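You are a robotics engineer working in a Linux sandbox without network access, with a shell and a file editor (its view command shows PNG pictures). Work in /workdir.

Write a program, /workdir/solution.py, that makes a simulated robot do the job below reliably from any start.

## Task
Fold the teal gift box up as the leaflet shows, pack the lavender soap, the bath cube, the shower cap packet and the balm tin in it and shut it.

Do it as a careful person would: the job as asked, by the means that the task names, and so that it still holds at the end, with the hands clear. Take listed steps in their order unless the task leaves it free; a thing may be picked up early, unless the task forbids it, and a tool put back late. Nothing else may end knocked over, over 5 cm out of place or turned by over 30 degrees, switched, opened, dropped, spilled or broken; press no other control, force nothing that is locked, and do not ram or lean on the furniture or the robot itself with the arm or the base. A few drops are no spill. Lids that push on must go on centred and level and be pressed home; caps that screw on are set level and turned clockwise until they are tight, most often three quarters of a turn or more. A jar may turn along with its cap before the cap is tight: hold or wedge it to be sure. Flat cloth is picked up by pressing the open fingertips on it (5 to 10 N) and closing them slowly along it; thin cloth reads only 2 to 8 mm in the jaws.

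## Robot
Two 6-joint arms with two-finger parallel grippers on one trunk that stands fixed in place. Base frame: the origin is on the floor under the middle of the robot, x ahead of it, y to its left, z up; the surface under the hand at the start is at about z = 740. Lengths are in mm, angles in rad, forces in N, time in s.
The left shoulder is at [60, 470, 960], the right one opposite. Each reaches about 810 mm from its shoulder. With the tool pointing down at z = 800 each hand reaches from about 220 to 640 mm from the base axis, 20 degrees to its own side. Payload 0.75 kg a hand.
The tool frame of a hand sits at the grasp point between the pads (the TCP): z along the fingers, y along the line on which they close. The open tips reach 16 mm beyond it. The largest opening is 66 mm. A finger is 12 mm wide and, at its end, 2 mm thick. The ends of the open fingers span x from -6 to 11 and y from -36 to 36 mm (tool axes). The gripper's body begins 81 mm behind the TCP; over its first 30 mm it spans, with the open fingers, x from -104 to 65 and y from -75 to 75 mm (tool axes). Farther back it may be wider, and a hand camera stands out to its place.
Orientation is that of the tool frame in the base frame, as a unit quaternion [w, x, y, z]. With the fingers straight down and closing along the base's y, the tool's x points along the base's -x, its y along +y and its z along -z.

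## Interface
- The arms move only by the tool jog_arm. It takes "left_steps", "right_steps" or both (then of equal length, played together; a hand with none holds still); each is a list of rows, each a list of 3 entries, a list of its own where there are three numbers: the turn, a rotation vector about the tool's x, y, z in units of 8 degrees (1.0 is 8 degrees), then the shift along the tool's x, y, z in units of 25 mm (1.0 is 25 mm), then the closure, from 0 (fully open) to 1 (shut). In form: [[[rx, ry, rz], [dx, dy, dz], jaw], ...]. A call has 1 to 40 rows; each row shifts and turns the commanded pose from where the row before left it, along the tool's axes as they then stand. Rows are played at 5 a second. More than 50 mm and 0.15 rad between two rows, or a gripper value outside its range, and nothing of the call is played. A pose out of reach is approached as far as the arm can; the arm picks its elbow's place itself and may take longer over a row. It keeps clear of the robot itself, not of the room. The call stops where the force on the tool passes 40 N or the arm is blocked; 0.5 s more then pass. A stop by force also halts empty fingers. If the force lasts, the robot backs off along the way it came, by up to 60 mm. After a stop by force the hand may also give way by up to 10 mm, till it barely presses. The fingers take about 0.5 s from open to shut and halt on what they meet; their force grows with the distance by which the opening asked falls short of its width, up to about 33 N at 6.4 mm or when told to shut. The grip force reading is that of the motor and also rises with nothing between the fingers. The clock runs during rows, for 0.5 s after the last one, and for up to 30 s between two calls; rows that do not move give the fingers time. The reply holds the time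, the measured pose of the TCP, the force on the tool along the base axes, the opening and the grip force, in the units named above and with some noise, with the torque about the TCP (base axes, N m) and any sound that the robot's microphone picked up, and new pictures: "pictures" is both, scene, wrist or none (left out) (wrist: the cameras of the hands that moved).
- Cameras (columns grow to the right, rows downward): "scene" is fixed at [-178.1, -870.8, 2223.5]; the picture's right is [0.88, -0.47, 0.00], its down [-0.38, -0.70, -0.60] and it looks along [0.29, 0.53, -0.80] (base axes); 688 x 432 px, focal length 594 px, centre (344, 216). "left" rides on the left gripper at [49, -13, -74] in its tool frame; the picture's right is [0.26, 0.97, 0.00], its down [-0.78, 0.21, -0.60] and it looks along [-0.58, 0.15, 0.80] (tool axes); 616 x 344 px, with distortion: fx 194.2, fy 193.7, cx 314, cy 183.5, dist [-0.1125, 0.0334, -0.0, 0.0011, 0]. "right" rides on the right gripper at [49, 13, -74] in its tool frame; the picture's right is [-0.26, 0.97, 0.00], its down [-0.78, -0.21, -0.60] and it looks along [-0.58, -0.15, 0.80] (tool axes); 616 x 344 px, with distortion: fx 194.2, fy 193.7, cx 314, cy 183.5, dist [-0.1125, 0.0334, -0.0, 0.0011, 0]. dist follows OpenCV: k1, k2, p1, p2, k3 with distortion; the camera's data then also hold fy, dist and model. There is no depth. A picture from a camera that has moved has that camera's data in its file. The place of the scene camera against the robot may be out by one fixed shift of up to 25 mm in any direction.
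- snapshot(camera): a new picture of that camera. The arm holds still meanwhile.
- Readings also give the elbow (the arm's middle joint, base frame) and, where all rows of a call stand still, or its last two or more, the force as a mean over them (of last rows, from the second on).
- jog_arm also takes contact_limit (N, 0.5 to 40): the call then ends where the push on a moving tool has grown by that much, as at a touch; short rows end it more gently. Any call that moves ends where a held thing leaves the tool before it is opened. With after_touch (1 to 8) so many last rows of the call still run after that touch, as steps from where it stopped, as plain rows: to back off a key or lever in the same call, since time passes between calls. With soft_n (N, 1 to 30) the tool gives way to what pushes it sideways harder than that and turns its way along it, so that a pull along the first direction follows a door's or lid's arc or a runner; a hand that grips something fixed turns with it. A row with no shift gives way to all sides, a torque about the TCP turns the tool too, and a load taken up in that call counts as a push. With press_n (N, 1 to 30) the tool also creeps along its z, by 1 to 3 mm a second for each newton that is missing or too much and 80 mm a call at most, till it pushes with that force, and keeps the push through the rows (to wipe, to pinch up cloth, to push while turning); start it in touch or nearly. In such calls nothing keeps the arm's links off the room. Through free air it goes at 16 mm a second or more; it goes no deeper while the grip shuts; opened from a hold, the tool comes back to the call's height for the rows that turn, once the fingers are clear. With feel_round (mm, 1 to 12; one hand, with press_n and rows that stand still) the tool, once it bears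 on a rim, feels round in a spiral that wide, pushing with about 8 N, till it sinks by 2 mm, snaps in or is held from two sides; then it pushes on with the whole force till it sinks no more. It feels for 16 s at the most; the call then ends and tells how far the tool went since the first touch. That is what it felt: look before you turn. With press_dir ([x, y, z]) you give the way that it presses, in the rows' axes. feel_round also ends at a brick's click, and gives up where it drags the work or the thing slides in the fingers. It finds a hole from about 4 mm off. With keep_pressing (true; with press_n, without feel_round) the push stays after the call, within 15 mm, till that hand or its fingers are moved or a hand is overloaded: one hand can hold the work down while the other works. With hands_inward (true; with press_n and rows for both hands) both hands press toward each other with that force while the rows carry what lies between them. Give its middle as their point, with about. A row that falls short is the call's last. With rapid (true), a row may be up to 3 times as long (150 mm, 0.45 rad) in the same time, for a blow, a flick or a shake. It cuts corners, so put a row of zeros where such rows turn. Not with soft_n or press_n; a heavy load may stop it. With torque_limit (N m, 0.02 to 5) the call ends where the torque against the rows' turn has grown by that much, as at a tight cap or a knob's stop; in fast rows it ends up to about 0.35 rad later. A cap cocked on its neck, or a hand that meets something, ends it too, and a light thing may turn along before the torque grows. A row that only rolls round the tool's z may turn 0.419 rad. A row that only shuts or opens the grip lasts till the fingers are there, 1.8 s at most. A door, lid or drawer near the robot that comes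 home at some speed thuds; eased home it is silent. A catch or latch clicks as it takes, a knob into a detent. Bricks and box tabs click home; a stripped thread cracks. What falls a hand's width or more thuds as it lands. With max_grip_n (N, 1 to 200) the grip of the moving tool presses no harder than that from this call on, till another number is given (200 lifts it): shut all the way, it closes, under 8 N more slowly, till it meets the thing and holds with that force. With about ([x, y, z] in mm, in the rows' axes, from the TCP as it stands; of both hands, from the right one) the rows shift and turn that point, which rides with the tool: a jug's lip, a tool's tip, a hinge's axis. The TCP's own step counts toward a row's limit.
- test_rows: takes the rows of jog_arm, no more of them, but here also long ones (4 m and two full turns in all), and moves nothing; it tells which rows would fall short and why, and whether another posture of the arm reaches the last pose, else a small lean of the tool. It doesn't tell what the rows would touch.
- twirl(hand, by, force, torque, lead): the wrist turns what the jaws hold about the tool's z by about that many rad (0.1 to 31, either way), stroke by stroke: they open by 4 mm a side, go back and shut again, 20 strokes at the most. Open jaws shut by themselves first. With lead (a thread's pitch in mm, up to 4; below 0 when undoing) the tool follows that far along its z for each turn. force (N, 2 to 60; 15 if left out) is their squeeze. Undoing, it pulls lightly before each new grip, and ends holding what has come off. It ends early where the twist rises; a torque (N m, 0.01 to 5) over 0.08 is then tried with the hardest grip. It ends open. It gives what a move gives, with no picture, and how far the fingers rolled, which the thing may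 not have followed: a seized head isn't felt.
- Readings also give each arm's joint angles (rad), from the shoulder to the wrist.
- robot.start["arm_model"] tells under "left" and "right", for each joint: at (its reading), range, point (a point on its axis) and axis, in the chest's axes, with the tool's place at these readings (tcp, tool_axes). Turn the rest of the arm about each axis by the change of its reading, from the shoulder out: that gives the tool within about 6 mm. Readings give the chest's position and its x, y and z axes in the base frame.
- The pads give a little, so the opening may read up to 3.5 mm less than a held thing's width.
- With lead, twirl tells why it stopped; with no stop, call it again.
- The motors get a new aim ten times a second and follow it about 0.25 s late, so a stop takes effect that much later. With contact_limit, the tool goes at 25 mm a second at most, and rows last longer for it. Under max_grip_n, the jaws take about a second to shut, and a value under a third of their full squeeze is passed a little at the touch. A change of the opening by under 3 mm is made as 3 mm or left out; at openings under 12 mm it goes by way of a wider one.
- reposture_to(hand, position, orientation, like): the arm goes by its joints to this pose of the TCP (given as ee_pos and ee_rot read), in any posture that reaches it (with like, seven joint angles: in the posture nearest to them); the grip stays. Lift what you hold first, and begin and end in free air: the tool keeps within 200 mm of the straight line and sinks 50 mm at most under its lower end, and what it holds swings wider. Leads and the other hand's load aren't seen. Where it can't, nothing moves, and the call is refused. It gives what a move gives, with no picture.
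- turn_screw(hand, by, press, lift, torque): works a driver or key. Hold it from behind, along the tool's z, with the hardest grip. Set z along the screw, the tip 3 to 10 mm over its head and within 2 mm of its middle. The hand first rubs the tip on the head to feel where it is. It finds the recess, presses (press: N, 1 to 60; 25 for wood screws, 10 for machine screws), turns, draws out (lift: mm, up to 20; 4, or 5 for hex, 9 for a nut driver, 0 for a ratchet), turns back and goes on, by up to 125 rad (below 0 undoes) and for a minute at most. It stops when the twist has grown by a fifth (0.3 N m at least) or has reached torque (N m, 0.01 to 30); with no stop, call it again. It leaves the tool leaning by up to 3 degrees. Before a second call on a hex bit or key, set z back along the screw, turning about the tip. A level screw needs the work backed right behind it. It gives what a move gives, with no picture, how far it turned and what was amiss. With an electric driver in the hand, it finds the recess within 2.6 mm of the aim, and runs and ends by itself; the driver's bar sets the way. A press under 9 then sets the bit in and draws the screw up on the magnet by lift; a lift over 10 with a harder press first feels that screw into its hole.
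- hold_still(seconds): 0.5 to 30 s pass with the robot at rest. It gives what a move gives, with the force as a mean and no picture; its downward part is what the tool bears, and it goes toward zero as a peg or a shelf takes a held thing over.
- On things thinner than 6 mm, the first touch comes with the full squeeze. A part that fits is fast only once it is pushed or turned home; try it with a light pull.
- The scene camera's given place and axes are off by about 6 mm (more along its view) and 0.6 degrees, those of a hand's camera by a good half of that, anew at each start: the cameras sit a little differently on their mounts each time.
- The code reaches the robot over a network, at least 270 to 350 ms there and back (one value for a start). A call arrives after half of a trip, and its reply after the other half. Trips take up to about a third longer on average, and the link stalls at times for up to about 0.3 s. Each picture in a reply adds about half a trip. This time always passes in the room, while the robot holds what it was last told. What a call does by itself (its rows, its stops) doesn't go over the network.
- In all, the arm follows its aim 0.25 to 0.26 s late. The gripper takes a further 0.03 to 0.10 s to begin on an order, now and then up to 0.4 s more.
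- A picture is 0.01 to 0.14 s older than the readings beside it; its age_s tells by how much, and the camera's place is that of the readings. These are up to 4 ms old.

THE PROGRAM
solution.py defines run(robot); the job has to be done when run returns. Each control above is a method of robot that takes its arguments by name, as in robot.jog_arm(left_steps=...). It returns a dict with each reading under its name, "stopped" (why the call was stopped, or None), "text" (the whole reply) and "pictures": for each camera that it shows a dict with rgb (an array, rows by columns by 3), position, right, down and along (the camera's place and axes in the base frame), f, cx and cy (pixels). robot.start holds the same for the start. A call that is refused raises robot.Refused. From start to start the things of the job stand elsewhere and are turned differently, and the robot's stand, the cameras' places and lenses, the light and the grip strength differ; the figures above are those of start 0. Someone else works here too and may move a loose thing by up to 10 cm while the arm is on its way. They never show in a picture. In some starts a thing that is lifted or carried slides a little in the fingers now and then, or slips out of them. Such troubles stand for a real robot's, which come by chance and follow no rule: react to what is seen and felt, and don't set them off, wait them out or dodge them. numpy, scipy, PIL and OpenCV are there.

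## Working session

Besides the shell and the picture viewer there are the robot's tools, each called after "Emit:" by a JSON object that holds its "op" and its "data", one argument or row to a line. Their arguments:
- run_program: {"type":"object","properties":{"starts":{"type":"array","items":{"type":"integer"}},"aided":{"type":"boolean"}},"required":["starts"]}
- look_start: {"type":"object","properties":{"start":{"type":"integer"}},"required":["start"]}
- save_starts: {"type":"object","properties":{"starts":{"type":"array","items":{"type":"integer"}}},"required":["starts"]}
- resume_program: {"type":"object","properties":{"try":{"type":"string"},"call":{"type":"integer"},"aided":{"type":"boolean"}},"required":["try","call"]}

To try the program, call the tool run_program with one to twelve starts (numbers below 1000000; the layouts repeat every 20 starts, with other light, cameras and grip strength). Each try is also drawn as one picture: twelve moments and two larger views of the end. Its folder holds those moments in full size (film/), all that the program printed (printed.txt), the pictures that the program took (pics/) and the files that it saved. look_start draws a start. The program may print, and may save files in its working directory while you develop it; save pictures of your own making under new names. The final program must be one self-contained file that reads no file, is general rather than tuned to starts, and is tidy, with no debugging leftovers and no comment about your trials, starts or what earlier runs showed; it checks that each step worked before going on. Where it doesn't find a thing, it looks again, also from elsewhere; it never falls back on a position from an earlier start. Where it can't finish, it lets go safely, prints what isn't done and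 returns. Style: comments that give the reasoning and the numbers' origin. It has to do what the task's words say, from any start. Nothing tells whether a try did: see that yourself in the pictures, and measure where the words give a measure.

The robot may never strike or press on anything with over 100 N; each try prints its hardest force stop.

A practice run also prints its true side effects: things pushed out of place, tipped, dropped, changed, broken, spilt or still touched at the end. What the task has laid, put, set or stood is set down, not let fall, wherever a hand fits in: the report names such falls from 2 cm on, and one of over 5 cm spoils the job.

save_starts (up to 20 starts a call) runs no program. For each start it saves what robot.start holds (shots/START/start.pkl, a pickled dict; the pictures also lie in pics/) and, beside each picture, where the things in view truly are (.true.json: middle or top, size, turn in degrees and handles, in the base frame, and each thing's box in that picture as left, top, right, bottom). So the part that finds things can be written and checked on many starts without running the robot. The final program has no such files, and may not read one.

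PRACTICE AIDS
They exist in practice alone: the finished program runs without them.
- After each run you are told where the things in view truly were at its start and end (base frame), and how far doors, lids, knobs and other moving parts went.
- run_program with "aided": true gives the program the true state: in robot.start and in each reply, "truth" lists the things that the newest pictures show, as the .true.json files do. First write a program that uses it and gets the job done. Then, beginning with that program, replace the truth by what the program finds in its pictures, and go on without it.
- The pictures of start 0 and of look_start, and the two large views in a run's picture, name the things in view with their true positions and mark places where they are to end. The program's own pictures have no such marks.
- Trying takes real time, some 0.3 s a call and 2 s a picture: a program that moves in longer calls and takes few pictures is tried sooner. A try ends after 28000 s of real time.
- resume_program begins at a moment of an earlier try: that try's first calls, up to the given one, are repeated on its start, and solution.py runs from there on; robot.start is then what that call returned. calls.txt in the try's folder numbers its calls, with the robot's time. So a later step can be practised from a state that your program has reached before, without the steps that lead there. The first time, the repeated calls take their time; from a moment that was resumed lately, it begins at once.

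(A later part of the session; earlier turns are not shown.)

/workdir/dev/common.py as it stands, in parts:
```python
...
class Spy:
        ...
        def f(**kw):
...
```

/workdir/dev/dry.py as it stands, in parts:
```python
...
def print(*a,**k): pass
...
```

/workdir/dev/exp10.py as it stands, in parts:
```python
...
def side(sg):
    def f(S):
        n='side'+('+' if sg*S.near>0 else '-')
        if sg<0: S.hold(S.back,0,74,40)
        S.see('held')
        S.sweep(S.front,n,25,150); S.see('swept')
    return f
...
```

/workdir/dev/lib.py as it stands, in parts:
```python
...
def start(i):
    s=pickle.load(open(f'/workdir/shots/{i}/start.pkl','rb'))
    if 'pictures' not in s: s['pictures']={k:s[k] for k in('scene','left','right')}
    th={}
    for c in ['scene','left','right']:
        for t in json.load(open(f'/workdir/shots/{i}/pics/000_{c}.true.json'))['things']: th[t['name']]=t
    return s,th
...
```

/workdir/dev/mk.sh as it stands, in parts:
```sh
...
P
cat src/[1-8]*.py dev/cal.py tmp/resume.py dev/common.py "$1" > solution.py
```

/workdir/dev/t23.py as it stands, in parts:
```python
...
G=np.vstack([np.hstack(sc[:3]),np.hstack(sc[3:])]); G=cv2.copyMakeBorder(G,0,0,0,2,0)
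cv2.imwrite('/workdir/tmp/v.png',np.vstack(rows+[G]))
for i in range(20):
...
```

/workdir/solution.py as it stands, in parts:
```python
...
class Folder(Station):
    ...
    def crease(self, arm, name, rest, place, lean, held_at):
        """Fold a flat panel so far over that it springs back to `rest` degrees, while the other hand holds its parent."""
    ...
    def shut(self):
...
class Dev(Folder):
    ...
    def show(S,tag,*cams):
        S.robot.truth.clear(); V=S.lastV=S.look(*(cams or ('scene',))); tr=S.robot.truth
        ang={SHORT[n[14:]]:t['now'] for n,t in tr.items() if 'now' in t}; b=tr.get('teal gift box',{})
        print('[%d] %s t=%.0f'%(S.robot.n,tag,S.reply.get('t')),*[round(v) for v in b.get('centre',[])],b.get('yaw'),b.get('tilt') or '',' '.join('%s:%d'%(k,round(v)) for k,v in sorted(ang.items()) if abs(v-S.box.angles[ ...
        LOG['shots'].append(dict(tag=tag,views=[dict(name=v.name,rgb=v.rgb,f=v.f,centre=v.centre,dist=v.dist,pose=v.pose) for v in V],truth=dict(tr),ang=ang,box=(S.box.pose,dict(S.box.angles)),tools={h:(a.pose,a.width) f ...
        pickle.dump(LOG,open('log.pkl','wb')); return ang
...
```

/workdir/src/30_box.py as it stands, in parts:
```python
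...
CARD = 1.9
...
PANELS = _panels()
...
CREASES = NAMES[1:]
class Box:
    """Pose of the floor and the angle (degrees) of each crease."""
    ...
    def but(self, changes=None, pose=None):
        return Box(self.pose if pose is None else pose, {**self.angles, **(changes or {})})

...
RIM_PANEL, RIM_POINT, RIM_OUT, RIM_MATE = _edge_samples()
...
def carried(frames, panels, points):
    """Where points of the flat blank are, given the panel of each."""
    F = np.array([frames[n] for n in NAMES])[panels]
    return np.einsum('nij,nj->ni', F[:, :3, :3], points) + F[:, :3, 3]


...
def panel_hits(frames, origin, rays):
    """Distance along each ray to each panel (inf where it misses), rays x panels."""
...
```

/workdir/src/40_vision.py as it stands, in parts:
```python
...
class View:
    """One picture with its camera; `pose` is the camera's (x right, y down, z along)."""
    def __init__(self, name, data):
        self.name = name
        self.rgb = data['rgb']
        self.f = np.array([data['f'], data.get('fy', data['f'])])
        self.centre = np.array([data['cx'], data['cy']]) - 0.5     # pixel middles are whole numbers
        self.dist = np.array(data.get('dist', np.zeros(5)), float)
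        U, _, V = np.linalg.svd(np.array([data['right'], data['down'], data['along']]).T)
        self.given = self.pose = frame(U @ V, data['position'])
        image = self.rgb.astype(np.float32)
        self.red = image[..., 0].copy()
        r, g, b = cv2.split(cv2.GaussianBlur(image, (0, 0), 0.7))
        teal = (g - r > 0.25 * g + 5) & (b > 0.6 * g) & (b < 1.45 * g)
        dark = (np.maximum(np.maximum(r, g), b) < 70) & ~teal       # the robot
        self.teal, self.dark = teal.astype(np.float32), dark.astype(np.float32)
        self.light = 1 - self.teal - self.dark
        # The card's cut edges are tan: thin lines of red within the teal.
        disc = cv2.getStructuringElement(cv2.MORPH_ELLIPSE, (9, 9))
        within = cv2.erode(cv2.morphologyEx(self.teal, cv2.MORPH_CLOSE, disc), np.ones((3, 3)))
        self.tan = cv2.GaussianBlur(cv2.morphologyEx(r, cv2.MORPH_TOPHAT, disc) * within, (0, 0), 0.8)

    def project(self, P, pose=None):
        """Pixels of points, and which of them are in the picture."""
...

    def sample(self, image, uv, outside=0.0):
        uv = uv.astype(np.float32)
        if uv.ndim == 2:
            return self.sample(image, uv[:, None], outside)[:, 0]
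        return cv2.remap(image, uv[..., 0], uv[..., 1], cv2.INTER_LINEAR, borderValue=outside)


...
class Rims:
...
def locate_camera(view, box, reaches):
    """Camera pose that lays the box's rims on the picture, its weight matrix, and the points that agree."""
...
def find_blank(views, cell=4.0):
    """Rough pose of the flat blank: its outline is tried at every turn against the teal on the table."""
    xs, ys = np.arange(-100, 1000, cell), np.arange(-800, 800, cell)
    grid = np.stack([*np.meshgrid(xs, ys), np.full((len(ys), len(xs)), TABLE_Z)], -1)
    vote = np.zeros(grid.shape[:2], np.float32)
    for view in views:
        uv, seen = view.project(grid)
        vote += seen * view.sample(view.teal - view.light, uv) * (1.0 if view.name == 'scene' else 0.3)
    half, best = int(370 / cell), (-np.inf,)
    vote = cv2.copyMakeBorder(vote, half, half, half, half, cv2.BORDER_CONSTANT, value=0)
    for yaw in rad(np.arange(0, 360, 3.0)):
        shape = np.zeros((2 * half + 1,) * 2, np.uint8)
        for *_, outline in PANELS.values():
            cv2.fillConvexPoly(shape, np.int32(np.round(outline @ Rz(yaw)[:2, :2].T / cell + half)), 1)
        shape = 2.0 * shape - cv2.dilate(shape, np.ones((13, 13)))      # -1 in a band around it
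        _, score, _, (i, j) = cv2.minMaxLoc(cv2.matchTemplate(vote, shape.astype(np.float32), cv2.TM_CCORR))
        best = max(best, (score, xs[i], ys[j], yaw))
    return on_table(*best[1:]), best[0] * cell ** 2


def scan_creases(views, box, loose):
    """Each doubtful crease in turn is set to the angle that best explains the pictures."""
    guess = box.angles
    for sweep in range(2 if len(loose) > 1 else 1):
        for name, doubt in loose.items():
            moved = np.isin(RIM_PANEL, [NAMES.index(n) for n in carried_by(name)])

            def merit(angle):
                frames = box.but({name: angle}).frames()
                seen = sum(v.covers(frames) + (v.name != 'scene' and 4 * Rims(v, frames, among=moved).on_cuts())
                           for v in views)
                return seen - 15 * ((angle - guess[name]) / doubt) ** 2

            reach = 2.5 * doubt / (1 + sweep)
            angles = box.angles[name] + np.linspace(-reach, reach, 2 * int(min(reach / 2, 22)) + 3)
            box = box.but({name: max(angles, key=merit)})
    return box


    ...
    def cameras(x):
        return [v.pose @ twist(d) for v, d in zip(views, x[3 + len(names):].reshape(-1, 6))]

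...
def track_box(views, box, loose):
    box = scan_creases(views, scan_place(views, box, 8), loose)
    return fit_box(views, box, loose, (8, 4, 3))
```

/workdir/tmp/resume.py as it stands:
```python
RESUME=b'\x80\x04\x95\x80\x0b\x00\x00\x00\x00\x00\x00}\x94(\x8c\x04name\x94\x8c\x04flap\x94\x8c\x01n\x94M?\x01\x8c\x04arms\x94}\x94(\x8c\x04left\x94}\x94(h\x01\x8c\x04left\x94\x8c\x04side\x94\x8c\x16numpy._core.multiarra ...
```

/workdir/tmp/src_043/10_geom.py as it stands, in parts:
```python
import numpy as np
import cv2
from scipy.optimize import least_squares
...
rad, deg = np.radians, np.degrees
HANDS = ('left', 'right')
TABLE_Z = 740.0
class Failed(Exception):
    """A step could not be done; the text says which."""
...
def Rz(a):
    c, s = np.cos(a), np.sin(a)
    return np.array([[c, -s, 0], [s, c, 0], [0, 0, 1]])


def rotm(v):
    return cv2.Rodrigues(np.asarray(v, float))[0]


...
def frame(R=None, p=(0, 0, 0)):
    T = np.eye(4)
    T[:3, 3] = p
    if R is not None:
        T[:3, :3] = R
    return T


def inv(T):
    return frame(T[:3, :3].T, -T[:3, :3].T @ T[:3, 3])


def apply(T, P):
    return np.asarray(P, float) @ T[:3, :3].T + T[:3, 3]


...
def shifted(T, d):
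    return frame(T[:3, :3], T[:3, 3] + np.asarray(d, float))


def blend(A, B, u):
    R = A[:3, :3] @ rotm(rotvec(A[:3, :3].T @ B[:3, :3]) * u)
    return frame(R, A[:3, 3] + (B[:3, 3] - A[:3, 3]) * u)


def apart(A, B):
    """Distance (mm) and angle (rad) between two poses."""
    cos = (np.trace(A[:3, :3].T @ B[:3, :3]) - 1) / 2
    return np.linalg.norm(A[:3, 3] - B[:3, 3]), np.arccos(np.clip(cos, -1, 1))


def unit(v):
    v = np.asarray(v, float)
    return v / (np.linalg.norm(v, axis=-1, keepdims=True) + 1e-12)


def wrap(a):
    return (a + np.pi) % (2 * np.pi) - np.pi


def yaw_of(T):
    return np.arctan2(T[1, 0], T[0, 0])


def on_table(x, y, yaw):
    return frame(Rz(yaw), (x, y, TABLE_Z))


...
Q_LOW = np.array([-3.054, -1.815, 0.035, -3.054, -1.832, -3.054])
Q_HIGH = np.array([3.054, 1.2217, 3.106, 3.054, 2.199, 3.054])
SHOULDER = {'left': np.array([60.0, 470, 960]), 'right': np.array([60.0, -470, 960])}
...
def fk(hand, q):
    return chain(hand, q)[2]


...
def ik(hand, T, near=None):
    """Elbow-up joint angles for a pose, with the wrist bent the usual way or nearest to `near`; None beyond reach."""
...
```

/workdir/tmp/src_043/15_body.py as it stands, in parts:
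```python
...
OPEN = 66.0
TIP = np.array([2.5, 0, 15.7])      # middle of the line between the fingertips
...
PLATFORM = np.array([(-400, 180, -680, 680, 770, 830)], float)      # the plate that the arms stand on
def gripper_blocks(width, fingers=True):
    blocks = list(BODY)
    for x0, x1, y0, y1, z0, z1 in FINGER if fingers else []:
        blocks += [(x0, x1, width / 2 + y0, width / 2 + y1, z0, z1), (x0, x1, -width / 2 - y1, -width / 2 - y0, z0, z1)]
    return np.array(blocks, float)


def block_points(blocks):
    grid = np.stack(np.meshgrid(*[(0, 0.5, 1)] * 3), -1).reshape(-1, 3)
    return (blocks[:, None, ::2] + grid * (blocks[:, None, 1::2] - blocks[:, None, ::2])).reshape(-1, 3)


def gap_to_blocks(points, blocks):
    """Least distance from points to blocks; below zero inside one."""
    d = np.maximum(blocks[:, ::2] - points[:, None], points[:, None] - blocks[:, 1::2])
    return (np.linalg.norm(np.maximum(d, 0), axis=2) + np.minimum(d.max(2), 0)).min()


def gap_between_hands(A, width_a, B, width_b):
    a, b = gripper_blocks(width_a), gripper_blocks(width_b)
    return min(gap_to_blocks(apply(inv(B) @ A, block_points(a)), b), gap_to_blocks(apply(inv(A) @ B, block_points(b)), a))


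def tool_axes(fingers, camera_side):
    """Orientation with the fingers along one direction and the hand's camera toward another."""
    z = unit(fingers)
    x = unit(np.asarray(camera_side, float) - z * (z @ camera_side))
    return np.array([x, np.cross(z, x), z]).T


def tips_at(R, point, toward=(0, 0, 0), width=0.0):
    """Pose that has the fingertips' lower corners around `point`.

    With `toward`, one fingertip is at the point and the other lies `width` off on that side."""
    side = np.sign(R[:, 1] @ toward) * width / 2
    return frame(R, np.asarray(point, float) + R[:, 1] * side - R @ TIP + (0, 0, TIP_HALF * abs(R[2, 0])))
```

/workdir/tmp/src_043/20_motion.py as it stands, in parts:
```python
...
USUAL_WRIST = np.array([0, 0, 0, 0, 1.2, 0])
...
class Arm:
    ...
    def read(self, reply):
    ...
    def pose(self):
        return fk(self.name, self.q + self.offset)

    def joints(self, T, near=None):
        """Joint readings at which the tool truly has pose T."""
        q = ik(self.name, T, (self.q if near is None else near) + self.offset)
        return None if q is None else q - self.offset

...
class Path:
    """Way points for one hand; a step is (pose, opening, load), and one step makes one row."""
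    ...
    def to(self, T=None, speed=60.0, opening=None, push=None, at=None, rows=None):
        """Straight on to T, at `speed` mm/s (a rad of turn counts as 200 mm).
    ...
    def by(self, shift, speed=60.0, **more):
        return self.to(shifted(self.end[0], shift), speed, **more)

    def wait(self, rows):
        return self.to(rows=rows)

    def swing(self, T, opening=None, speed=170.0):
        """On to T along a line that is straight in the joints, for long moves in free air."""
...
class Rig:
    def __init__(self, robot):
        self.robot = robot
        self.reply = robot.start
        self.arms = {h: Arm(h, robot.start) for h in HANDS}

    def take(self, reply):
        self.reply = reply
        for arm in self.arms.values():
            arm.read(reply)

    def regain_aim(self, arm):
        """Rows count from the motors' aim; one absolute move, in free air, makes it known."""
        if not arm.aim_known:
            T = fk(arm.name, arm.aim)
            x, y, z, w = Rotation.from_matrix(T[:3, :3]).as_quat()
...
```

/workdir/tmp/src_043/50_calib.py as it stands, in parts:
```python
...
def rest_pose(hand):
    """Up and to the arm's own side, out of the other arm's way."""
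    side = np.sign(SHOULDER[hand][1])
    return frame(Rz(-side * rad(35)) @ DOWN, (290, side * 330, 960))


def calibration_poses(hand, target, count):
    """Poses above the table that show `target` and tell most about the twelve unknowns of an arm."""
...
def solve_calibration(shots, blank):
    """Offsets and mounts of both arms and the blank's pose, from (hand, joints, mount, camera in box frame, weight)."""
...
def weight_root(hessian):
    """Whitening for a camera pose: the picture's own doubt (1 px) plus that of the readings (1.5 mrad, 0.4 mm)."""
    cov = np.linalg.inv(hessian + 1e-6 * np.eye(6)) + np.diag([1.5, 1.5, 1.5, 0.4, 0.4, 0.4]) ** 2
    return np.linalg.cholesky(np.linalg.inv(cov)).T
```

```bash
cd /workdir; cat > src/45_items.py <<'E'


# --------------------------------------------------------------------------
# The things to pack.  Each has a colour of its own; sizes were measured.
# --------------------------------------------------------------------------
ITEMS = {   # length, width, height; hue and its spread (degrees); least saturation
    'lavender soap': ((62, 42, 22), 265, 30, 0.25),
    'bath cube': ((34, 34, 24), 24, 12, 0.45),
    'balm tin': ((40, 40, 20), 346, 26, 0.2),
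    'shower cap packet': ((58, 40, 18), 217, 15, 0.35),
}
COMPASS = np.array([Rz(a)[:2, 0] for a in rad(np.arange(0, 360, 15))])


class Item:
    """`pose` is the middle of the underside, with x along the length."""

    def __init__(self, name, pose, size=None):
        self.name, self.pose = name, pose
        self.size = np.array(ITEMS[name][0] if size is None else size, float)
        square = self.size[0] == self.size[1]
        self.ways = 12 if square and 'tin' in name else 4 if square else 2       # turns that look alike
        ring = COMPASS if self.ways == 12 else np.array([(1, 1), (-1, 1), (-1, -1), (1, -1)])
        self.corners = np.array([(x / 2, y / 2, z) for x, y in ring for z in (0, 1)]) * self.size

    @property
    def place(self):
        return self.pose[:3, 3]

    def points(self):
        return apply(self.pose, self.corners)


def spot_item(view, name, ground):
    """The item as one picture shows it, and how ill its outline fits (mm); None if it is not there.

    `ground` gives the height of what lies at a place."""
    size, hue, spread, saturation = ITEMS[name]
    h, s, v = cv2.split(view.hsv)
    mask = np.uint8((np.abs((h - hue + 180) % 360 - 180) < spread) & (s > saturation) & (s * v > 15))
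    mask = cv2.morphologyEx(mask, cv2.MORPH_OPEN, np.ones((3, 3) if view.name != 'scene' else (2, 2)), anchor=(-1, -1))
    # A white band across the label cuts the colour in two.
    count, labels = cv2.connectedComponents(cv2.dilate(mask, np.ones((3, 3) if view.name == 'scene' else (11, 11))))
    found = []
    for label in range(1, count):
        hull = cv2.convexHull(np.float32(np.argwhere((labels == label) & (mask > 0))[:, ::-1]))[:, 0]
        ray, eye = view.ray((hull.min(0) + hull.max(0)) / 2), view.pose[:3, 3]
        if len(hull) < 4 or ray[2] > -0.2:
            continue
        place = eye + ray * (TABLE_Z + size[2] / 2 - eye[2]) / ray[2]
        item = Item(name, frame(None, (*place[:2], ground(place))))
        share = cv2.contourArea(hull) / cv2.contourArea(cv2.convexHull(np.float32(view.project(item.points())[0])))
        # The table reaches about so far; other furniture has things of these colours too.
        if 0.2 < share < 2 and 150 < place[0] < 820 and abs(place[1]) < 660:
            found.append(fit_item(view, item, hull))
    return min(found, key=lambda f: f[1], default=None)


def fit_item(view, item, hull):
    """Match how far the outline reaches in each direction of the picture, lying flat or on a long side."""
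    extent = hull @ COMPASS.T
    beyond = hull[extent.argmax(0)] + 4 * COMPASS
    clear = view.sample(view.dark, beyond, 1.0) < 0.5      # neither the robot nor the picture's border cuts it off
    pixel = np.linalg.norm(item.place - view.pose[:3, 3]) / view.f[0]
    length, width, height = item.size
    fits = []
    for size, handicap in (((length, width, height), 0), ((length, height, width), 1)):
        shape = Item(item.name, None, size)

        def placed(x):
            return item.pose @ frame(Rz(x[2] / 30), (x[0], x[1], 0))

        def errors(x):
            miss = (view.project(apply(placed(x), shape.corners))[0] @ COMPASS.T).max(0) - extent.max(0) - x[3]
            return np.r_[np.where(clear, miss, np.minimum(miss, 0) + miss / 10) * pixel, x[3] * 2 * pixel]

        for yaw in np.arange(0, 2 * np.pi / shape.ways, np.pi / 4):
            fit = least_squares(errors, [0, 0, yaw * 30, 0], loss='soft_l1', max_nfev=15)
            misfit = np.abs(fit.fun).mean() + handicap + 4 * (1 - clear.mean()) ** 2
            fits.append((Item(item.name, placed(fit.x), size), misfit))
    return min(fits, key=lambda f: f[1])
E
python3 - <<'P'
s=open('src/45_items.py').read()
s=s.replace("    mask = cv2.morphologyEx(mask, cv2.MORPH_OPEN, np.ones((3, 3) if view.name != 'scene' else (2, 2)), anchor=(-1, -1))\n","    mask = cv2.medianBlur(mask, 3)\n")
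open('src/45_items.py','w').write(s)
s=open('src/40_vision.py').read()
s=s.replace("        r, g, b = cv2.split(cv2.GaussianBlur(image, (0, 0), 0.7))\n","        image = cv2.GaussianBlur(image, (0, 0), 0.7)\n        self.hsv = cv2.cvtColor(image, cv2.COLOR_RGB2HSV)\n        r, g, b = cv2.split(image)\n")
s=s.replace("    def sample(self","""    def ray(self, uv):
        flat = cv2.undistortPoints(np.array([[(uv - self.centre) / self.f]]), np.eye(3), self.dist)[0, 0]
        return self.pose[:3, :3] @ unit(np.r_[flat, 1])

    def sample(self""")
open('src/40_vision.py','w').write(s)
P
cat > dev/t25.py <<'P'
exec(open('/workdir/dev/lib.py').read())
for i in range(20):
    s,th=start(i); out=[]
    for n in ITEMS:
        o=''
        for c in ('scene','left','right'):
            r=spot_item(View(c,s['pictures'][c]),n,lambda p:740)
            if r: it,m=r; o+=' %s%.0f/%.0f(%.1f%s)'%(c[0],np.linalg.norm(it.place[:2]-th[n]['centre'][:2]),deg(wrap((yaw_of(it.pose)-rad(th[n]['yaw']))*it.ways))/it.ways if it.ways<12 else 0,m,'S' if it.size[2]>25 else '')
        out.append(n.split()[1][:4]+o)
    print(i,' | '.join(out))
P
time python3 dev/t25.py
```

```text
0 soap | cube s22/-32(3.5) r11/12(3.0) | tin s20/0(1.2) l10/0(4.7) | cap s22/-10(3.5)
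1 soap s13/0(1.0) l28/-3(1.5) | cube s36/4(1.2) r21/0(3.5) | tin s15/0(0.7) l14/0(0.6) | cap r22/-1(1.6)
2 soap l40/1(1.6) | cube s26/0(2.2) r65/44(3.4) | tin s55/0(3.4) l47/0(0.8) | cap s25/4(2.1) r50/-1(1.3)
3 soap s22/9(1.9) | cube s18/0(1.0) l42/-13(5.0) r21/-1(1.6) | tin s19/0(0.5) l11/0(0.9) | cap s19/9(2.1)
4 soap s22/6(2.4) l10/-0(1.5) | cube s20/38(2.1) | tin s18/0(0.6) l13/0(0.7) | cap s15/51(2.7) r31/-11(2.7)
5 soap s12/0(1.8) l14/-3(3.1) | cube s8/-5(1.2) | tin l15/0(2.0) | cap s9/1(2.0) r43/-16(2.3)
6 soap s17/1(0.8) | cube s23/-8(1.4) r11/3(1.5) | tin s18/0(0.3) l5/0(0.5) | cap s19/12(1.5) r26/5(1.9)
7 soap s39/7(2.1) | cube s12/-5(0.8) r18/-12(1.7) | tin s34/0(1.0) l22/0(1.1) | cap s11/0(1.1) r6/5(2.3)
8 soap s17/1(0.8) l11/-10(2.2) | cube l35/4(4.3) | tin s15/0(0.5) | cap s26/2(1.5) r36/-26(2.9)
9 soap s43/9(2.5) l23/-1(1.9) | cube s17/-1(1.2) r28/4(1.9) | tin s32/0(0.8) l34/0(0.4) | cap s30/21(4.2) r22/0(2.6)
10 soap s4/0(2.5) r64/0(2.5) | cube s18/3(1.8) l471/-62(12.4S) r37/3(1.2) | tin s6/0(0.3) l19/0(0.8) | cap r43/-0(2.3)
11 soap s4/19(2.0) l45/1(2.4) r40/16(3.5) | cube s8/-5(1.1) r19/-2(1.8) | tin s6/0(0.6) l47/0(0.4) r39/0(1.5) | cap s7/-2(3.6S) r19/-0(2.4)
12 soap s15/12(2.6) l18/12(2.3) | cube s12/2(0.8) r38/13(2.0) | tin s27/0(0.8) l19/0(0.7) | cap s15/5(2.1) r25/1(2.3)
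13 soap s45/88(3.5) l23/-1(3.5) | cube s11/-11(1.9) r28/0(3.2) | tin s29/0(1.8) l26/0(0.8) | cap s17/1(1.1) r34/2(1.4)
14 soap s36/-7(1.7) l22/-7(4.5S) | cube s15/-5(1.8) r29/3(1.8) | tin s37/0(0.7) l22/38(4.4S) | cap s16/0(2.1) r33/1(2.0)
15 soap s27/0(1.5) l25/-3(1.7) | cube s24/-1(0.9) r66/-4(2.1) | tin s31/0(0.7) | cap s26/2(1.0) r54/0(1.3)
16 soap l13/-1(2.4) r36/6(3.8) | cube s22/2(2.4) l46/-45(3.9) r17/-0(2.2) | tin l20/0(0.5) | cap s22/4(2.2) l34/-11(3.5) r18/10(1.8)
17 soap s14/7(1.8) l21/8(2.3) r55/-12(3.6) | cube s26/-7(1.3) l25/-12(3.4) | tin s13/0(0.5) l22/0(0.6) | cap s25/7(2.0) r9/-2(3.1)
18 soap s9/4(2.7S) | cube s4/-45(2.3) r19/0(2.3) | tin s2/0(0.4) l8/0(1.9) | cap r16/6(1.6)
19 soap s7/-4(2.8) l11/-3(1.2) | cube s10/-7(1.4) r17/5(1.2) | tin s15/0(0.5) l25/0(0.6) | cap s16/69(2.6)
real	0m13.507s
user	0m12.043s
sys	0m1.347s
```

```bash
cd /workdir; cat > dev/t26.py <<'P'
exec(open('/workdir/dev/lib.py').read())
ims=[]; k=4.5
for i in range(20):
    s,th=start(i); V=View('scene',s['pictures']['scene'])
    ys=np.arange(850,-850,-k); xs=np.arange(950,100,-k); Y,X=np.meshgrid(ys,xs); uv,ok=V.project(np.stack([X,Y,0*X+740],-1))
    im=V.sample(V.rgb[...,::-1].copy(),uv)
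    for x in (300,400,500,600):
        for y in (-550,-450,450,550): cv2.circle(im,(int((850-y)/k),int((950-x)/k)),1,(0,0,255),-1)
    cv2.putText(im,str(i),(3,14),0,.5,(0,255,255),2); ims.append(im)
cv2.imwrite('/workdir/tmp/v.png',np.vstack([np.hstack(ims[r:r+4]) for r in range(0,20,4)]))
P
python3 dev/t26.py
```

```text
(no output)
```

View /workdir/tmp/v.png

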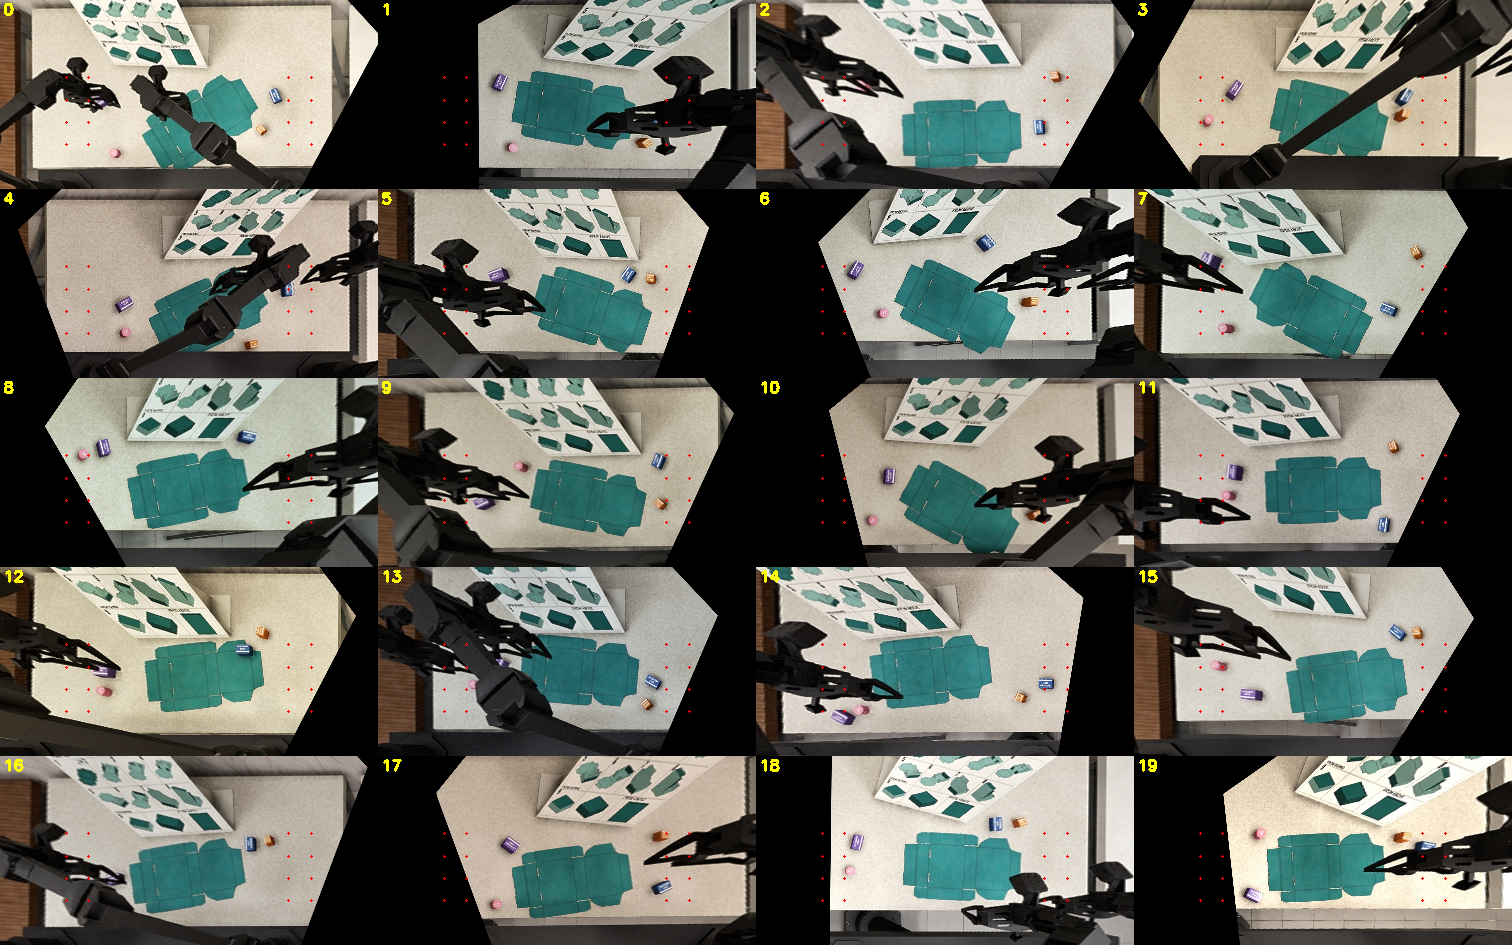

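```bash
cd /workdir; cat > src/60_eyes.py <<'E'


# --------------------------------------------------------------------------
# Getting about and looking
# --------------------------------------------------------------------------
UP = np.array([0, 0, 1.0])
TRAVEL_Z = TABLE_Z + 95     # fingertips pass over standing walls at this height


def leaning(lean, toward):
    """Fingers down, with the wrist leaning `lean` degrees toward the side that the camera is on."""
    return tool_axes(-UP * np.cos(rad(lean)) - np.asarray(toward) * np.sin(rad(lean)), toward)


def joint_room(arm, poses):
    """Least distance (rad) of the joints from their limits along a course.

    The shoulder counts fourfold: near full reach it needs little angle for much way."""
    q, room = USUAL_WRIST, np.inf
    for T in poses:
        q = arm.joints(T, q)
        if q is None:
            return -np.inf
        room = min(room, (q - Q_LOW).min(), ((Q_HIGH - q) * (1, 4, 1, 1, 1, 1)).min())
    return room


class Station(Rig):
    """The robot together with what it knows about its cameras and the things on the table."""

    def __init__(self, robot):
        super().__init__(robot)
        self.scene_pose, self.box, self.items = None, None, {}
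        self.mounts = {h: inv(fk(h, self.arms[h].q)) @ View(h, self.picture(h)).given for h in HANDS}

    # -- moving in free air ---------------------------------------------------
    def obstacles(self, but=None):
        points = [apply(item.pose, block_points(item.block)) for name, item in self.items.items() if name != but]
        return np.vstack(points + [carried(self.box.frames(), RIM_PANEL, RIM_POINT)])

    def ground(self, place):
        """Height of the table, or of the card that lies on it, at a place."""
        hits = panel_hits(self.box.frames(), np.r_[place[:2], TABLE_Z + 300], -UP[None])[0]
        return min(TABLE_Z + 300 + CARD / 2 - hits[np.isfinite(hits)], default=TABLE_Z)

    def room(self, arm, T, opening, obstacles):
        """Gap between a hand at T and whatever is nearest to it."""
        if joint_room(arm, [T]) < 0.01:
            return -np.inf
        other, = [a for a in self.arms.values() if a is not arm]
        blocks = gripper_blocks(opening)
        return min(gap_to_blocks(apply(inv(T), obstacles), blocks), gap_to_blocks(apply(T, block_points(blocks)), PLATFORM),
                   gap_between_hands(T, opening, other.goal, other.opening))

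    def drawn_back(self, T):
        """The pose at travel height from which the hand comes down to T: back along its lean, away from the other hand."""
        slant = np.clip(T[1, 2] / min(T[2, 2], -0.01), -0.7, 0.7)
        return shifted(T, np.array([0, slant, 1]) * max(0, TRAVEL_Z - apply(T, TIP)[2]))

    def rise(self, path):
        if path.end[2].any():
            path.to(push=0, rows=2).by(UP * 6, rows=2)
        return path.to(self.drawn_back(path.end[0]), speed=100)

    def go_over(self, arm, T, opening):
        """Up, across at a height that clears everything, and down to T."""
        if not arm.aim_known:
            self.play(self.rise(Path(arm)))
            self.regain_aim(arm)
        obstacles, best, most = self.obstacles(), None, -np.inf
        for extra in (0, 35, 70, 110):
            path = self.rise(Path(arm)).by(UP * extra, 120)
            first, above = len(path.steps), shifted(self.drawn_back(T), UP * extra)
            if joint_room(arm, [path.end[0]]) < 0 or joint_room(arm, [above]) < 0:
                break
            path.swing(above, opening)
            room = min(self.room(arm, pose, width, obstacles) for pose, width, _ in path.steps[first:])
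            if room > most + 1:
                best, most = path, room
            if room > 12:
                break
        if best is None:
            raise Failed('the %s hand cannot reach %s' % (arm.name, T[:3, 3].round()))
        self.play(best.to(self.drawn_back(T), 120).to(T, 90), learn=True)

    def park(self, *arms):
        for arm in arms:
            if apart(arm.goal, rest_pose(arm.name))[0] > 5:
                self.go_over(arm, rest_pose(arm.name), OPEN)

    # -- pictures ---------------------------------------------------------------
    def picture(self, camera):
        return self.robot.snapshot(camera=camera)['pictures'][camera]

    def look(self, *cameras):
        """New pictures, with the cameras where they truly are."""
        views = [View(name, self.picture(name)) for name in cameras]
        for view in views:
            if view.name != 'scene':
                arm = self.arms[view.name]
                view.q = ik(arm.name, view.given @ inv(self.mounts[arm.name]), arm.q)
                view.pose = fk(arm.name, view.q + arm.offset) @ self.mounts[arm.name] @ arm.mount
            elif self.scene_pose is not None:
                view.pose = self.scene_pose
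        return views

    def calibrate(self):
        """Find the blank and, on it, the errors of the arms and cameras.  Tells whether all pictures agree."""
        arms = self.arms.values()
        for arm in arms:
            self.regain_aim(arm)
        self.play(*[Path(arm).swing(rest_pose(arm.name), OPEN) for arm in arms])
        blank, shots = find_blank(self.look('scene', *HANDS)), []
        for arm in arms:
            for T in calibration_poses(arm.name, apply(blank, (0, 60, 0)), 7):
                self.play(Path(arm).swing(T), learn=True)
                view, = self.look(arm.name)
                start = blank if any(s[0] == arm.name for s in shots) else find_blank([view])
                seen, hessian, count = locate_camera(view, Box(start), (35, 25, 15, 8, 4, 3))
                if count > 60:
                    shots.append((arm.name, view.q, self.mounts[arm.name], inv(start) @ seen, weight_root(hessian)))
                    found, blank, misfit = solve_calibration(shots, blank)
                    for each in arms:
                        each.offset, each.mount = found[each.name]
                        each.goal = each.pose
            self.play(Path(arm).swing(rest_pose(arm.name)), learn=True)
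        self.box = Box(blank)
        self.scene_pose = locate_camera(*self.look('scene'), self.box, (20, 12, 6, 3, 3))[0]
        return all(sum(s[0] == hand and m < 6 for s, m in zip(shots, misfit)) >= 5 for hand in HANDS) if shots else False

    def see(self, arm, expected=None):
        """Bring the model of the box up to date.  `expected` gives (angle, doubt) of each crease that may have moved.

        Where the pictures leave the first of them in doubt, the hand looks again from elsewhere."""
        expected = expected or {}
        main = next(iter(expected), 'floor')
        guess = self.box.but({n: angle for n, (angle, _) in expected.items()})
        loose = {n: expected[n][1] for n in CREASES if n in expected}
        views = self.look('scene', arm.name)
        for toward in ((0, arm.side, 0), (-1, 0, 0), None):
            self.box, doubts = track_box(views, guess, loose)
            if toward is None or (max(doubts['x'], doubts['y']) < 1 and doubts.get(main, 0) < 2):
                break
            P = apply(self.box.frames()[main], np.pad(PANELS[main][3], ((0, 0), (0, 1))))
            above = np.r_[P[:, :2].mean(0), max(P[:, 2].max() + 45, TRAVEL_Z)] + np.multiply(toward, 25)
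            T = tips_at(leaning(20, toward), above)
            if self.room(arm, T, OPEN, self.obstacles()) > 15:
                self.go_over(arm, T, OPEN)
                views += self.look(arm.name)
        return views

    def search(self):
        """Pictures of the table: from where the cameras are, then from more and more other places."""
        yield from self.look('scene', *HANDS)
        for x, y, lean in ((380, 380, 28), (330, 420, 3), (400, 130, 10), (480, 250, 25)):
            for arm in self.arms.values():
                self.go_over(arm, frame(leaning(lean, (-1, 0, 0)), (x, y * arm.side, 940)), OPEN)
                yield from self.look(arm.name)
                if y < 200:
                    self.park(arm)

    def find(self, *names):
        missing = list(names)
        for name in names:
            self.items.pop(name, None)
        for view in self.search():
            for name in missing[:]:
                item, misfit = spot_item(view, name, self.ground)
                if misfit < 3.5:
                    self.items[name] = item
                    missing.remove(name)
            if not missing:
                return
        raise Failed('the %s is nowhere to be seen' % missing[0])
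E
python3 - <<'P'
s=open('src/45_items.py').read()
s=s.replace("    return min(found, key=lambda f: f[1], default=None)","    return min(found, key=lambda f: f[1], default=(None, np.inf))")
s=s.replace("and how ill its outline fits (mm); None if it is not there.","and how ill its outline fits (mm).")
s=s.replace("for z in (0, 1)]) * self.size\n","for z in (0, 1)]) * self.size\n        self.block = np.c_[self.corners.min(0), self.corners.max(0)].reshape(1, 6)\n")
open('src/45_items.py','w').write(s)
s=open('src/40_vision.py').read()
s=s.replace("    return on_table(*best[1:]), best[0] * cell ** 2\n","    return on_table(*best[1:])\n")
s=s.replace("2 * int(min(reach / 2, 22)) + 3)","2 * int(reach / 2) + 3)")
open('src/40_vision.py','w').write(s)
s=open('src/20_motion.py').read()
s=s.replace("""        self.reply = robot.start
""","""        self.reply = robot.start
        self.heard = ''
""")
s=s.replace("""        self.reply = reply
        for arm in self.arms.values():
            arm.read(reply)
""","""        self.reply = reply
        self.heard += str(reply.get('heard', ''))
        for arm in self.arms.values():
            arm.read(reply)

    def wait(self, seconds):
        self.take(self.robot.hold_still(seconds=seconds))
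""")
open('src/20_motion.py','w').write(s)
P
cat > src/70_fold.py <<'E'


# --------------------------------------------------------------------------
# Ways to work the card.  It springs back, so a panel that is to stand square
# has to be folded far over and held there.
# --------------------------------------------------------------------------
KEPT, DWELL = 0.59, 12.0    # share of a fold that this card keeps, once it has been held for so many seconds
PRESS = 20.0                # N on the tip that holds the card; it must not slide under a pinch of half that
LEVEL = -deg(CARD / OPEN)   # roll of a hand with one tip on the card and one on the table
WIDTHS = {'side': 52, 'flap': 44.4, 'top': 56}      # from the crease to the free edge


def pinched_at(tips, fingers, camera_side):
    """The pose, in the flat blank's frame, of a hand that has the card between its tips."""
    R = tool_axes(fingers, camera_side)
    return frame(R, np.r_[tips, CARD / 2] - R @ TIP)


class Crease:
    """A crease that lies on the table, and the poses of a hand that works across it at `place` along it."""

    def __init__(self, box, name, arm, place, lean):
        _, point, axis, _ = PANELS[name]
        self.width = WIDTHS[name.rstrip('+-')]
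        along = np.abs(axis)
        R = box.pose[:3, :3]
        self.hinge = apply(box.pose, point * (1 - along) + along * place)
        self.axis, self.out = R @ axis, R @ np.cross(UP, axis)
        self.axes = leaning(lean, self.axis * np.sign(self.axis @ (SHOULDER[arm.name] - self.hinge)))

    def radial(self, angle):
        return self.out * np.cos(rad(angle)) + UP * np.sin(rad(angle))

    def foot(self, inset):
        """The place on the card, `inset` behind the crease, where the inner fingertip stands."""
        return self.hinge - self.out * inset + UP * CARD / 2

    def pinch(self, inset, roll, width):
        """The hand rolled the way the panel folds; its 2 mm thick tip then stands on its outer corner."""
        return tips_at(rotm(self.axis * rad(roll)) @ self.axes, self.foot(inset) + UP * 1.8 * np.sin(rad(roll)),
                       self.out, width)

    def pushing(self, angle, gap=0.0):
        """The open hand upright, its outer finger 13 mm over the panel's edge and `gap` off it."""
        tip = self.hinge + self.radial(angle) * self.width - self.radial(max(angle, 90)) * 13
        tip += self.radial(max(angle, 90) - 90) * (CARD / 2 + gap)
        tip[2] = max(tip[2], TABLE_Z + 3)
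        return tips_at(self.axes, tip, -self.out, OPEN)

    def across(self, T):
        return T[:3, 1] * np.sign(T[:3, 1] @ self.out)

    def roll_of(self, T):
        return deg(np.arcsin(self.across(T)[2]))


class Folder(Station):
    def take_sides(self):
        """One hand works the box's front and the other its lid, whichever way round the blank lies."""
        lid_left = self.box.pose[1, 1] > 0
        self.front, self.back = (self.arms[h] for h in (HANDS[::-1] if lid_left else HANDS))
        self.near = -1 if lid_left else 1       # sign of the box's x on the robot's side

    def named(self, part, near):
        return part + ('+' if (self.near > 0) == near else '-')

    @property
    def backward(self):
        return self.box.pose[:3, 1]

    def pinch_move(self, path, force):
        """A panel that flips over feels to the robot like a thing lost from the grip; that is no reason to stop."""
        try:
            self.play(path, max_grip_n=force)
        except Stopped:
            if 'left the tool' not in (self.reply['stopped'] or ''):
                raise

    # -- holding and sliding the blank ------------------------------------------
    def press_on(self, arm, T, opening, press):
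        self.go_over(arm, shifted(T, UP * 6), opening)
        self.play(Path(arm).to(T, rows=2).to(push=-UP * press, rows=3))

    def hold(self, arm, x, y, lean=40, press=14.0, opening=OPEN):
        """Both fingertips on the card at (x, y) of the box; the hand leans to its own side."""
        R = leaning(lean, self.backward * (1 if arm is self.back else -1))
        self.press_on(arm, tips_at(R, apply(self.box.pose, (x, y, CARD))), opening, press)

    def hold_floor(self, arm):
        """In the tray, with the gripper's long rail along it and the wrist clear of the rising lid."""
        self.press_on(arm, self.at_end(-1, -5, CARD, 72, 0), 0, 14)

    def hold_wall(self, arm):
        """Grip the finished front wall near the robot's end, leaning out of the lid's way."""
        T = self.box.pose @ tips_at(leaning(42, (self.near, 0, 0)), (54 * self.near, -77, 37))
        self.go_over(arm, shifted(T, UP * 35), 30)
        self.play(Path(arm).to(T).to(opening=0, rows=5).to(push=-UP * 5, rows=2), max_grip_n=12)

    def drag(self, goal):
        """Slide the blank under both hands.  They are told of the table's friction, about 0.4 of their push."""
        self.park(self.front, self.back)
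        self.hold(self.front, 0, -40 if self.box.angles['ear_f+'] < 20 else -120, 25, press=7)
        self.hold(self.back, 0, 170, 25, press=7)
        start, paths = self.box.pose, [Path(self.front), Path(self.back)]
        n = int(max(apart(start, goal)[0], 200 * apart(start, goal)[1]) / 8) + 2
        for path in paths:
            for u in np.arange(1, n + 1) / n:
                T = blend(start, goal, u) @ inv(start) @ path.arm.goal
                path.to(T, push=7 * (0.4 * unit(T[:3, 3] - path.end[0][:3, 3]) - UP), rows=1)
            self.rise(path.to(push=-7 * UP, rows=1))
        self.play(*paths)
        self.box = self.box.but(pose=goal)

    def bring(self, x, y, within=12):
        """The box square to the robot, `y` toward the hand that works its front: both hands reach little past the middle."""
        goal = on_table(x, y * self.front.side, np.pi if self.near > 0 else 0)
        for _ in range(5):
            distance, angle = apart(self.box.pose, goal)
            if distance < within and angle < rad(within / 3):
                return
            self.drag(goal)
            self.see(self.front)
        raise Failed('the blank would not slide')

    # -- creases that lie on the table --------------------------------------------
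    def lift_from_flat(self, arm, c, bias):
        """Pinch between the panel's edge and a tip pressed on the card behind the crease, and roll the hand.

        The 2 mm edge is only met if both tips stand firm, so the roll is set by its reading first."""
        inset, roll = OPEN - 5 - c.width, LEVEL - 0.5
        self.go_over(arm, shifted(c.pinch(inset, roll, OPEN), UP * 6), OPEN)
        self.settle(arm)
        self.play(Path(arm).to(c.pinch(inset, roll, OPEN), rows=2).to(push=-PRESS * UP, rows=3))
        for _ in range(2):
            miss = LEVEL + bias - c.roll_of(arm.pose)
            if abs(miss) > 0.3:
                roll = np.clip(roll + 1.3 * miss, LEVEL - 3, LEVEL + 3)
                self.play(Path(arm).to(c.pinch(inset, roll, OPEN), rows=1))
        span = inset + c.width
        self.pinch_move(Path(arm).to(c.pinch(inset, roll, span), opening=span - 8, rows=3), 7)
        if arm.width > span - 6:
            span = arm.width
            path = Path(arm).to(c.pinch(inset, 9, span), 50, span - 10, push=-PRESS * UP, at=c.foot(inset))
            self.pinch_move(path.to(c.pinch(inset, 36, span - 4), 100, span - 16), 7)
        # Open with the inner tip in its place, and lift the fingers off before the hand rolls back.
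        T = shifted(arm.goal, c.across(arm.goal) * (OPEN - arm.width) / 2)
        path = Path(arm).to(T, opening=OPEN, rows=int((OPEN - arm.width) / 15) + 2).to(push=0, rows=2)
        path.by(UP * 5, rows=1).by(UP * 22 - c.out * 8, speed=100)
        self.play(path.to(shifted(c.pinch(25, 0, OPEN), UP * (TRAVEL_Z - TABLE_Z)), speed=150), max_grip_n=200)

    def sweep(self, arm, c, angle, peak):
        """Carry a panel whose edge is off the table on to `peak`, with one finger that follows the edge's arc."""
        self.go_over(arm, c.pushing(angle, 9), OPEN)
        path = Path(arm)
        for a in np.linspace(angle, peak, int((peak - angle) / 9) + 2):
            # The crease resists with about 2 N at the edge, and the soft arm has to be told so.
            path.to(c.pushing(a), push=c.radial(max(a, 90) + 90) * (1 + a / 90), speed=45)
        self.play(path)
        self.wait(DWELL)
        path = Path(arm)
        for a in np.linspace(peak, 100, 5):
            path.to(c.pushing(a, 1), push=0, speed=80)
        self.play(self.rise(path.to(c.pushing(90, 20), speed=80)))

    # -- panels that stand clear of the table ---------------------------------------
    def course(self, panel, grasp, *states):
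        """Poses of a hand that has `grasp` on a panel while the creases go from state to state."""
        poses, last = [], {**self.box.angles, **states[0]}
        for state in states:
            new = {**last, **state}
            for u in np.linspace(0, 1, int(sum(abs(new[n] - last[n]) for n in new) / 8) + 2)[1:]:
                poses.append(self.box.but({n: last[n] + (new[n] - last[n]) * u for n in new}).frames()[panel] @ grasp)
            last = new
        return poses

    def bend(self, arm, name, grasp, peak, rest, opening=44, run_in=35):
        """Take a panel by its faces, turn the hand till the creases are at `peak`, and let go where they come to `rest`."""
        there = self.course(name, grasp, {}, peak)
        self.go_over(arm, shifted(there[0], -there[0][:3, 2] * run_in), opening)
        self.play(Path(arm).to(there[0]).to(opening=0, rows=3), max_grip_n=200)
        self.play(Path(arm).through(there, 140))
        self.wait(DWELL)
        path = Path(arm).through(self.course(name, grasp, peak, rest), 140).to(opening=34, rows=3)
        self.play(path.by(-path.end[0][:3, 2] * 50, speed=80))

    def twist_ear(self, arm, name, peak):
        """The hand leans so that its wrist is on the crease's axis and need not travel."""
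        s, end = (1 if name[-1] == '+' else -1), (1 if name[4] == 'b' else -1)
        grasps = [pinched_at((s * 131, end * 112), (-s, end * 0.15, 0), (0, flip, 0)) for flip in (1, -1)]
        grasp = max(grasps, key=lambda g: joint_room(arm, self.course(name, g, {}, {name: peak})))
        self.bend(arm, name, grasp, {name: peak}, {name: KEPT * peak}, opening=34)

    def squeeze(self, arm, name):
        """One finger lies behind the lid; the other carries a half-folded wing over and presses it flat."""
        _, point, axis, _ = PANELS[name]
        hinge, out = np.array([point[0], 245, point[2]]), np.cross(UP, axis)
        lid, R = self.box.frames()['lid'], tool_axes((-0.1 * out[0], -1, 0), (self.near, 0, 0))

        def at(angle, gap=0.0):
            """The upper finger meets the wing 35 mm from its crease."""
            high, slack = 35 * np.sin(rad(angle)) + 1, np.interp(angle, (90, 140), (12, 2))
            tips = hinge + out * (35 * np.cos(rad(angle)) + 2 + gap) + UP * (high - slack) / 2
            return lid @ frame(R, tips - R @ TIP), high + slack

        angle = self.box.angles[name]
        T, width = at(angle, 20)
        self.go_over(arm, shifted(T, -T[:3, 2] * 40), width)
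        path = Path(arm).to(T)
        for a in np.linspace(angle, 145, 12):
            T, width = at(a)
            path.to(T, 40, width, push=-lid[:3, :3] @ out * 3 * np.clip((a - angle) / 50, 0, 1))
        self.pinch_move(path, 200)
        self.pinch_move(Path(arm).to(at(180)[0], opening=0, push=0, rows=4), 200)
        self.wait(DWELL)
        path = Path(arm)
        for a in np.linspace(160, 90, 6):
            T, width = at(a)
            path.to(T, 40, width, push=0)
        self.play(path.to(at(90, 12)[0]).by(-T[:3, 2] * 110, 90))       # out beyond the flap's end

    # -- the end walls ----------------------------------------------------------------
    def at_end(self, end, y, z, slope, width, x=0.0, slant=0.0):
        """The hand from the front (end -1) or the back (1), `slope` degrees down, its lower fingertip at (y, z) of the box."""
        R = tool_axes((slant, -end * np.cos(rad(slope)), -np.sin(rad(slope))), (self.near, 0, 0))
        return self.box.pose @ tips_at(R, (x, y, z), (0, -end, 1), width)

    def raise_wall(self, arm, last, peak, dwell):
        """Slip a finger under the raised edge of the `last` panel and carry all up to the floor's crease along."""
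        end = 1 if last == 'flap' else -1
        _, y, z = apply(inv(self.box.pose) @ self.box.frames()[last], (0, end * np.abs(PANELS[last][3][:, 1]).max(), 0))
        radius, angle = np.hypot(abs(y) - 79.5, z), deg(np.arctan2(z, abs(y) - 79.5))

        def at(a, r):
            return self.at_end(end, end * (79.5 + r * np.cos(rad(a))), r * np.sin(rad(a)), 40, OPEN)

        self.go_over(arm, self.at_end(end, y + end * 10, max(z - 22, 3), 40, OPEN), OPEN)
        path = Path(arm).to(self.at_end(end, y - end * 13, max(z - 18, 3), 40, OPEN), speed=40)
        for a in np.linspace(angle + 2, peak, 16):
            # The crease resists with about 140 N mm.
            push = self.box.pose[:3, :3] @ (0, -end * np.sin(rad(a)), np.cos(rad(a))) * 140 / radius
            path.to(at(a, radius - np.interp(a, (0, 40, 90), (15, 20, 22))), push=push, speed=60)
        self.play(path)
        self.wait(dwell)
        path = Path(arm).to(push=0, rows=1).through([at(a, radius - 22) for a in np.linspace(peak, 30, 6)], 80)
        self.play(path.to(at(30, radius + 25), speed=80))

    def nutcracker(self, front, top, inner):
        """Pose and opening with the upper tip on the inner wall's outside and the lower one on the front wall's.

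        The free edge must stay beyond the upper tip: on the pad it would stick."""
        frames = Box(np.eye(4), {'front': front, 'top': top, 'inner': inner}).frames()
        upper = apply(frames['inner'], (0, -172, 0))
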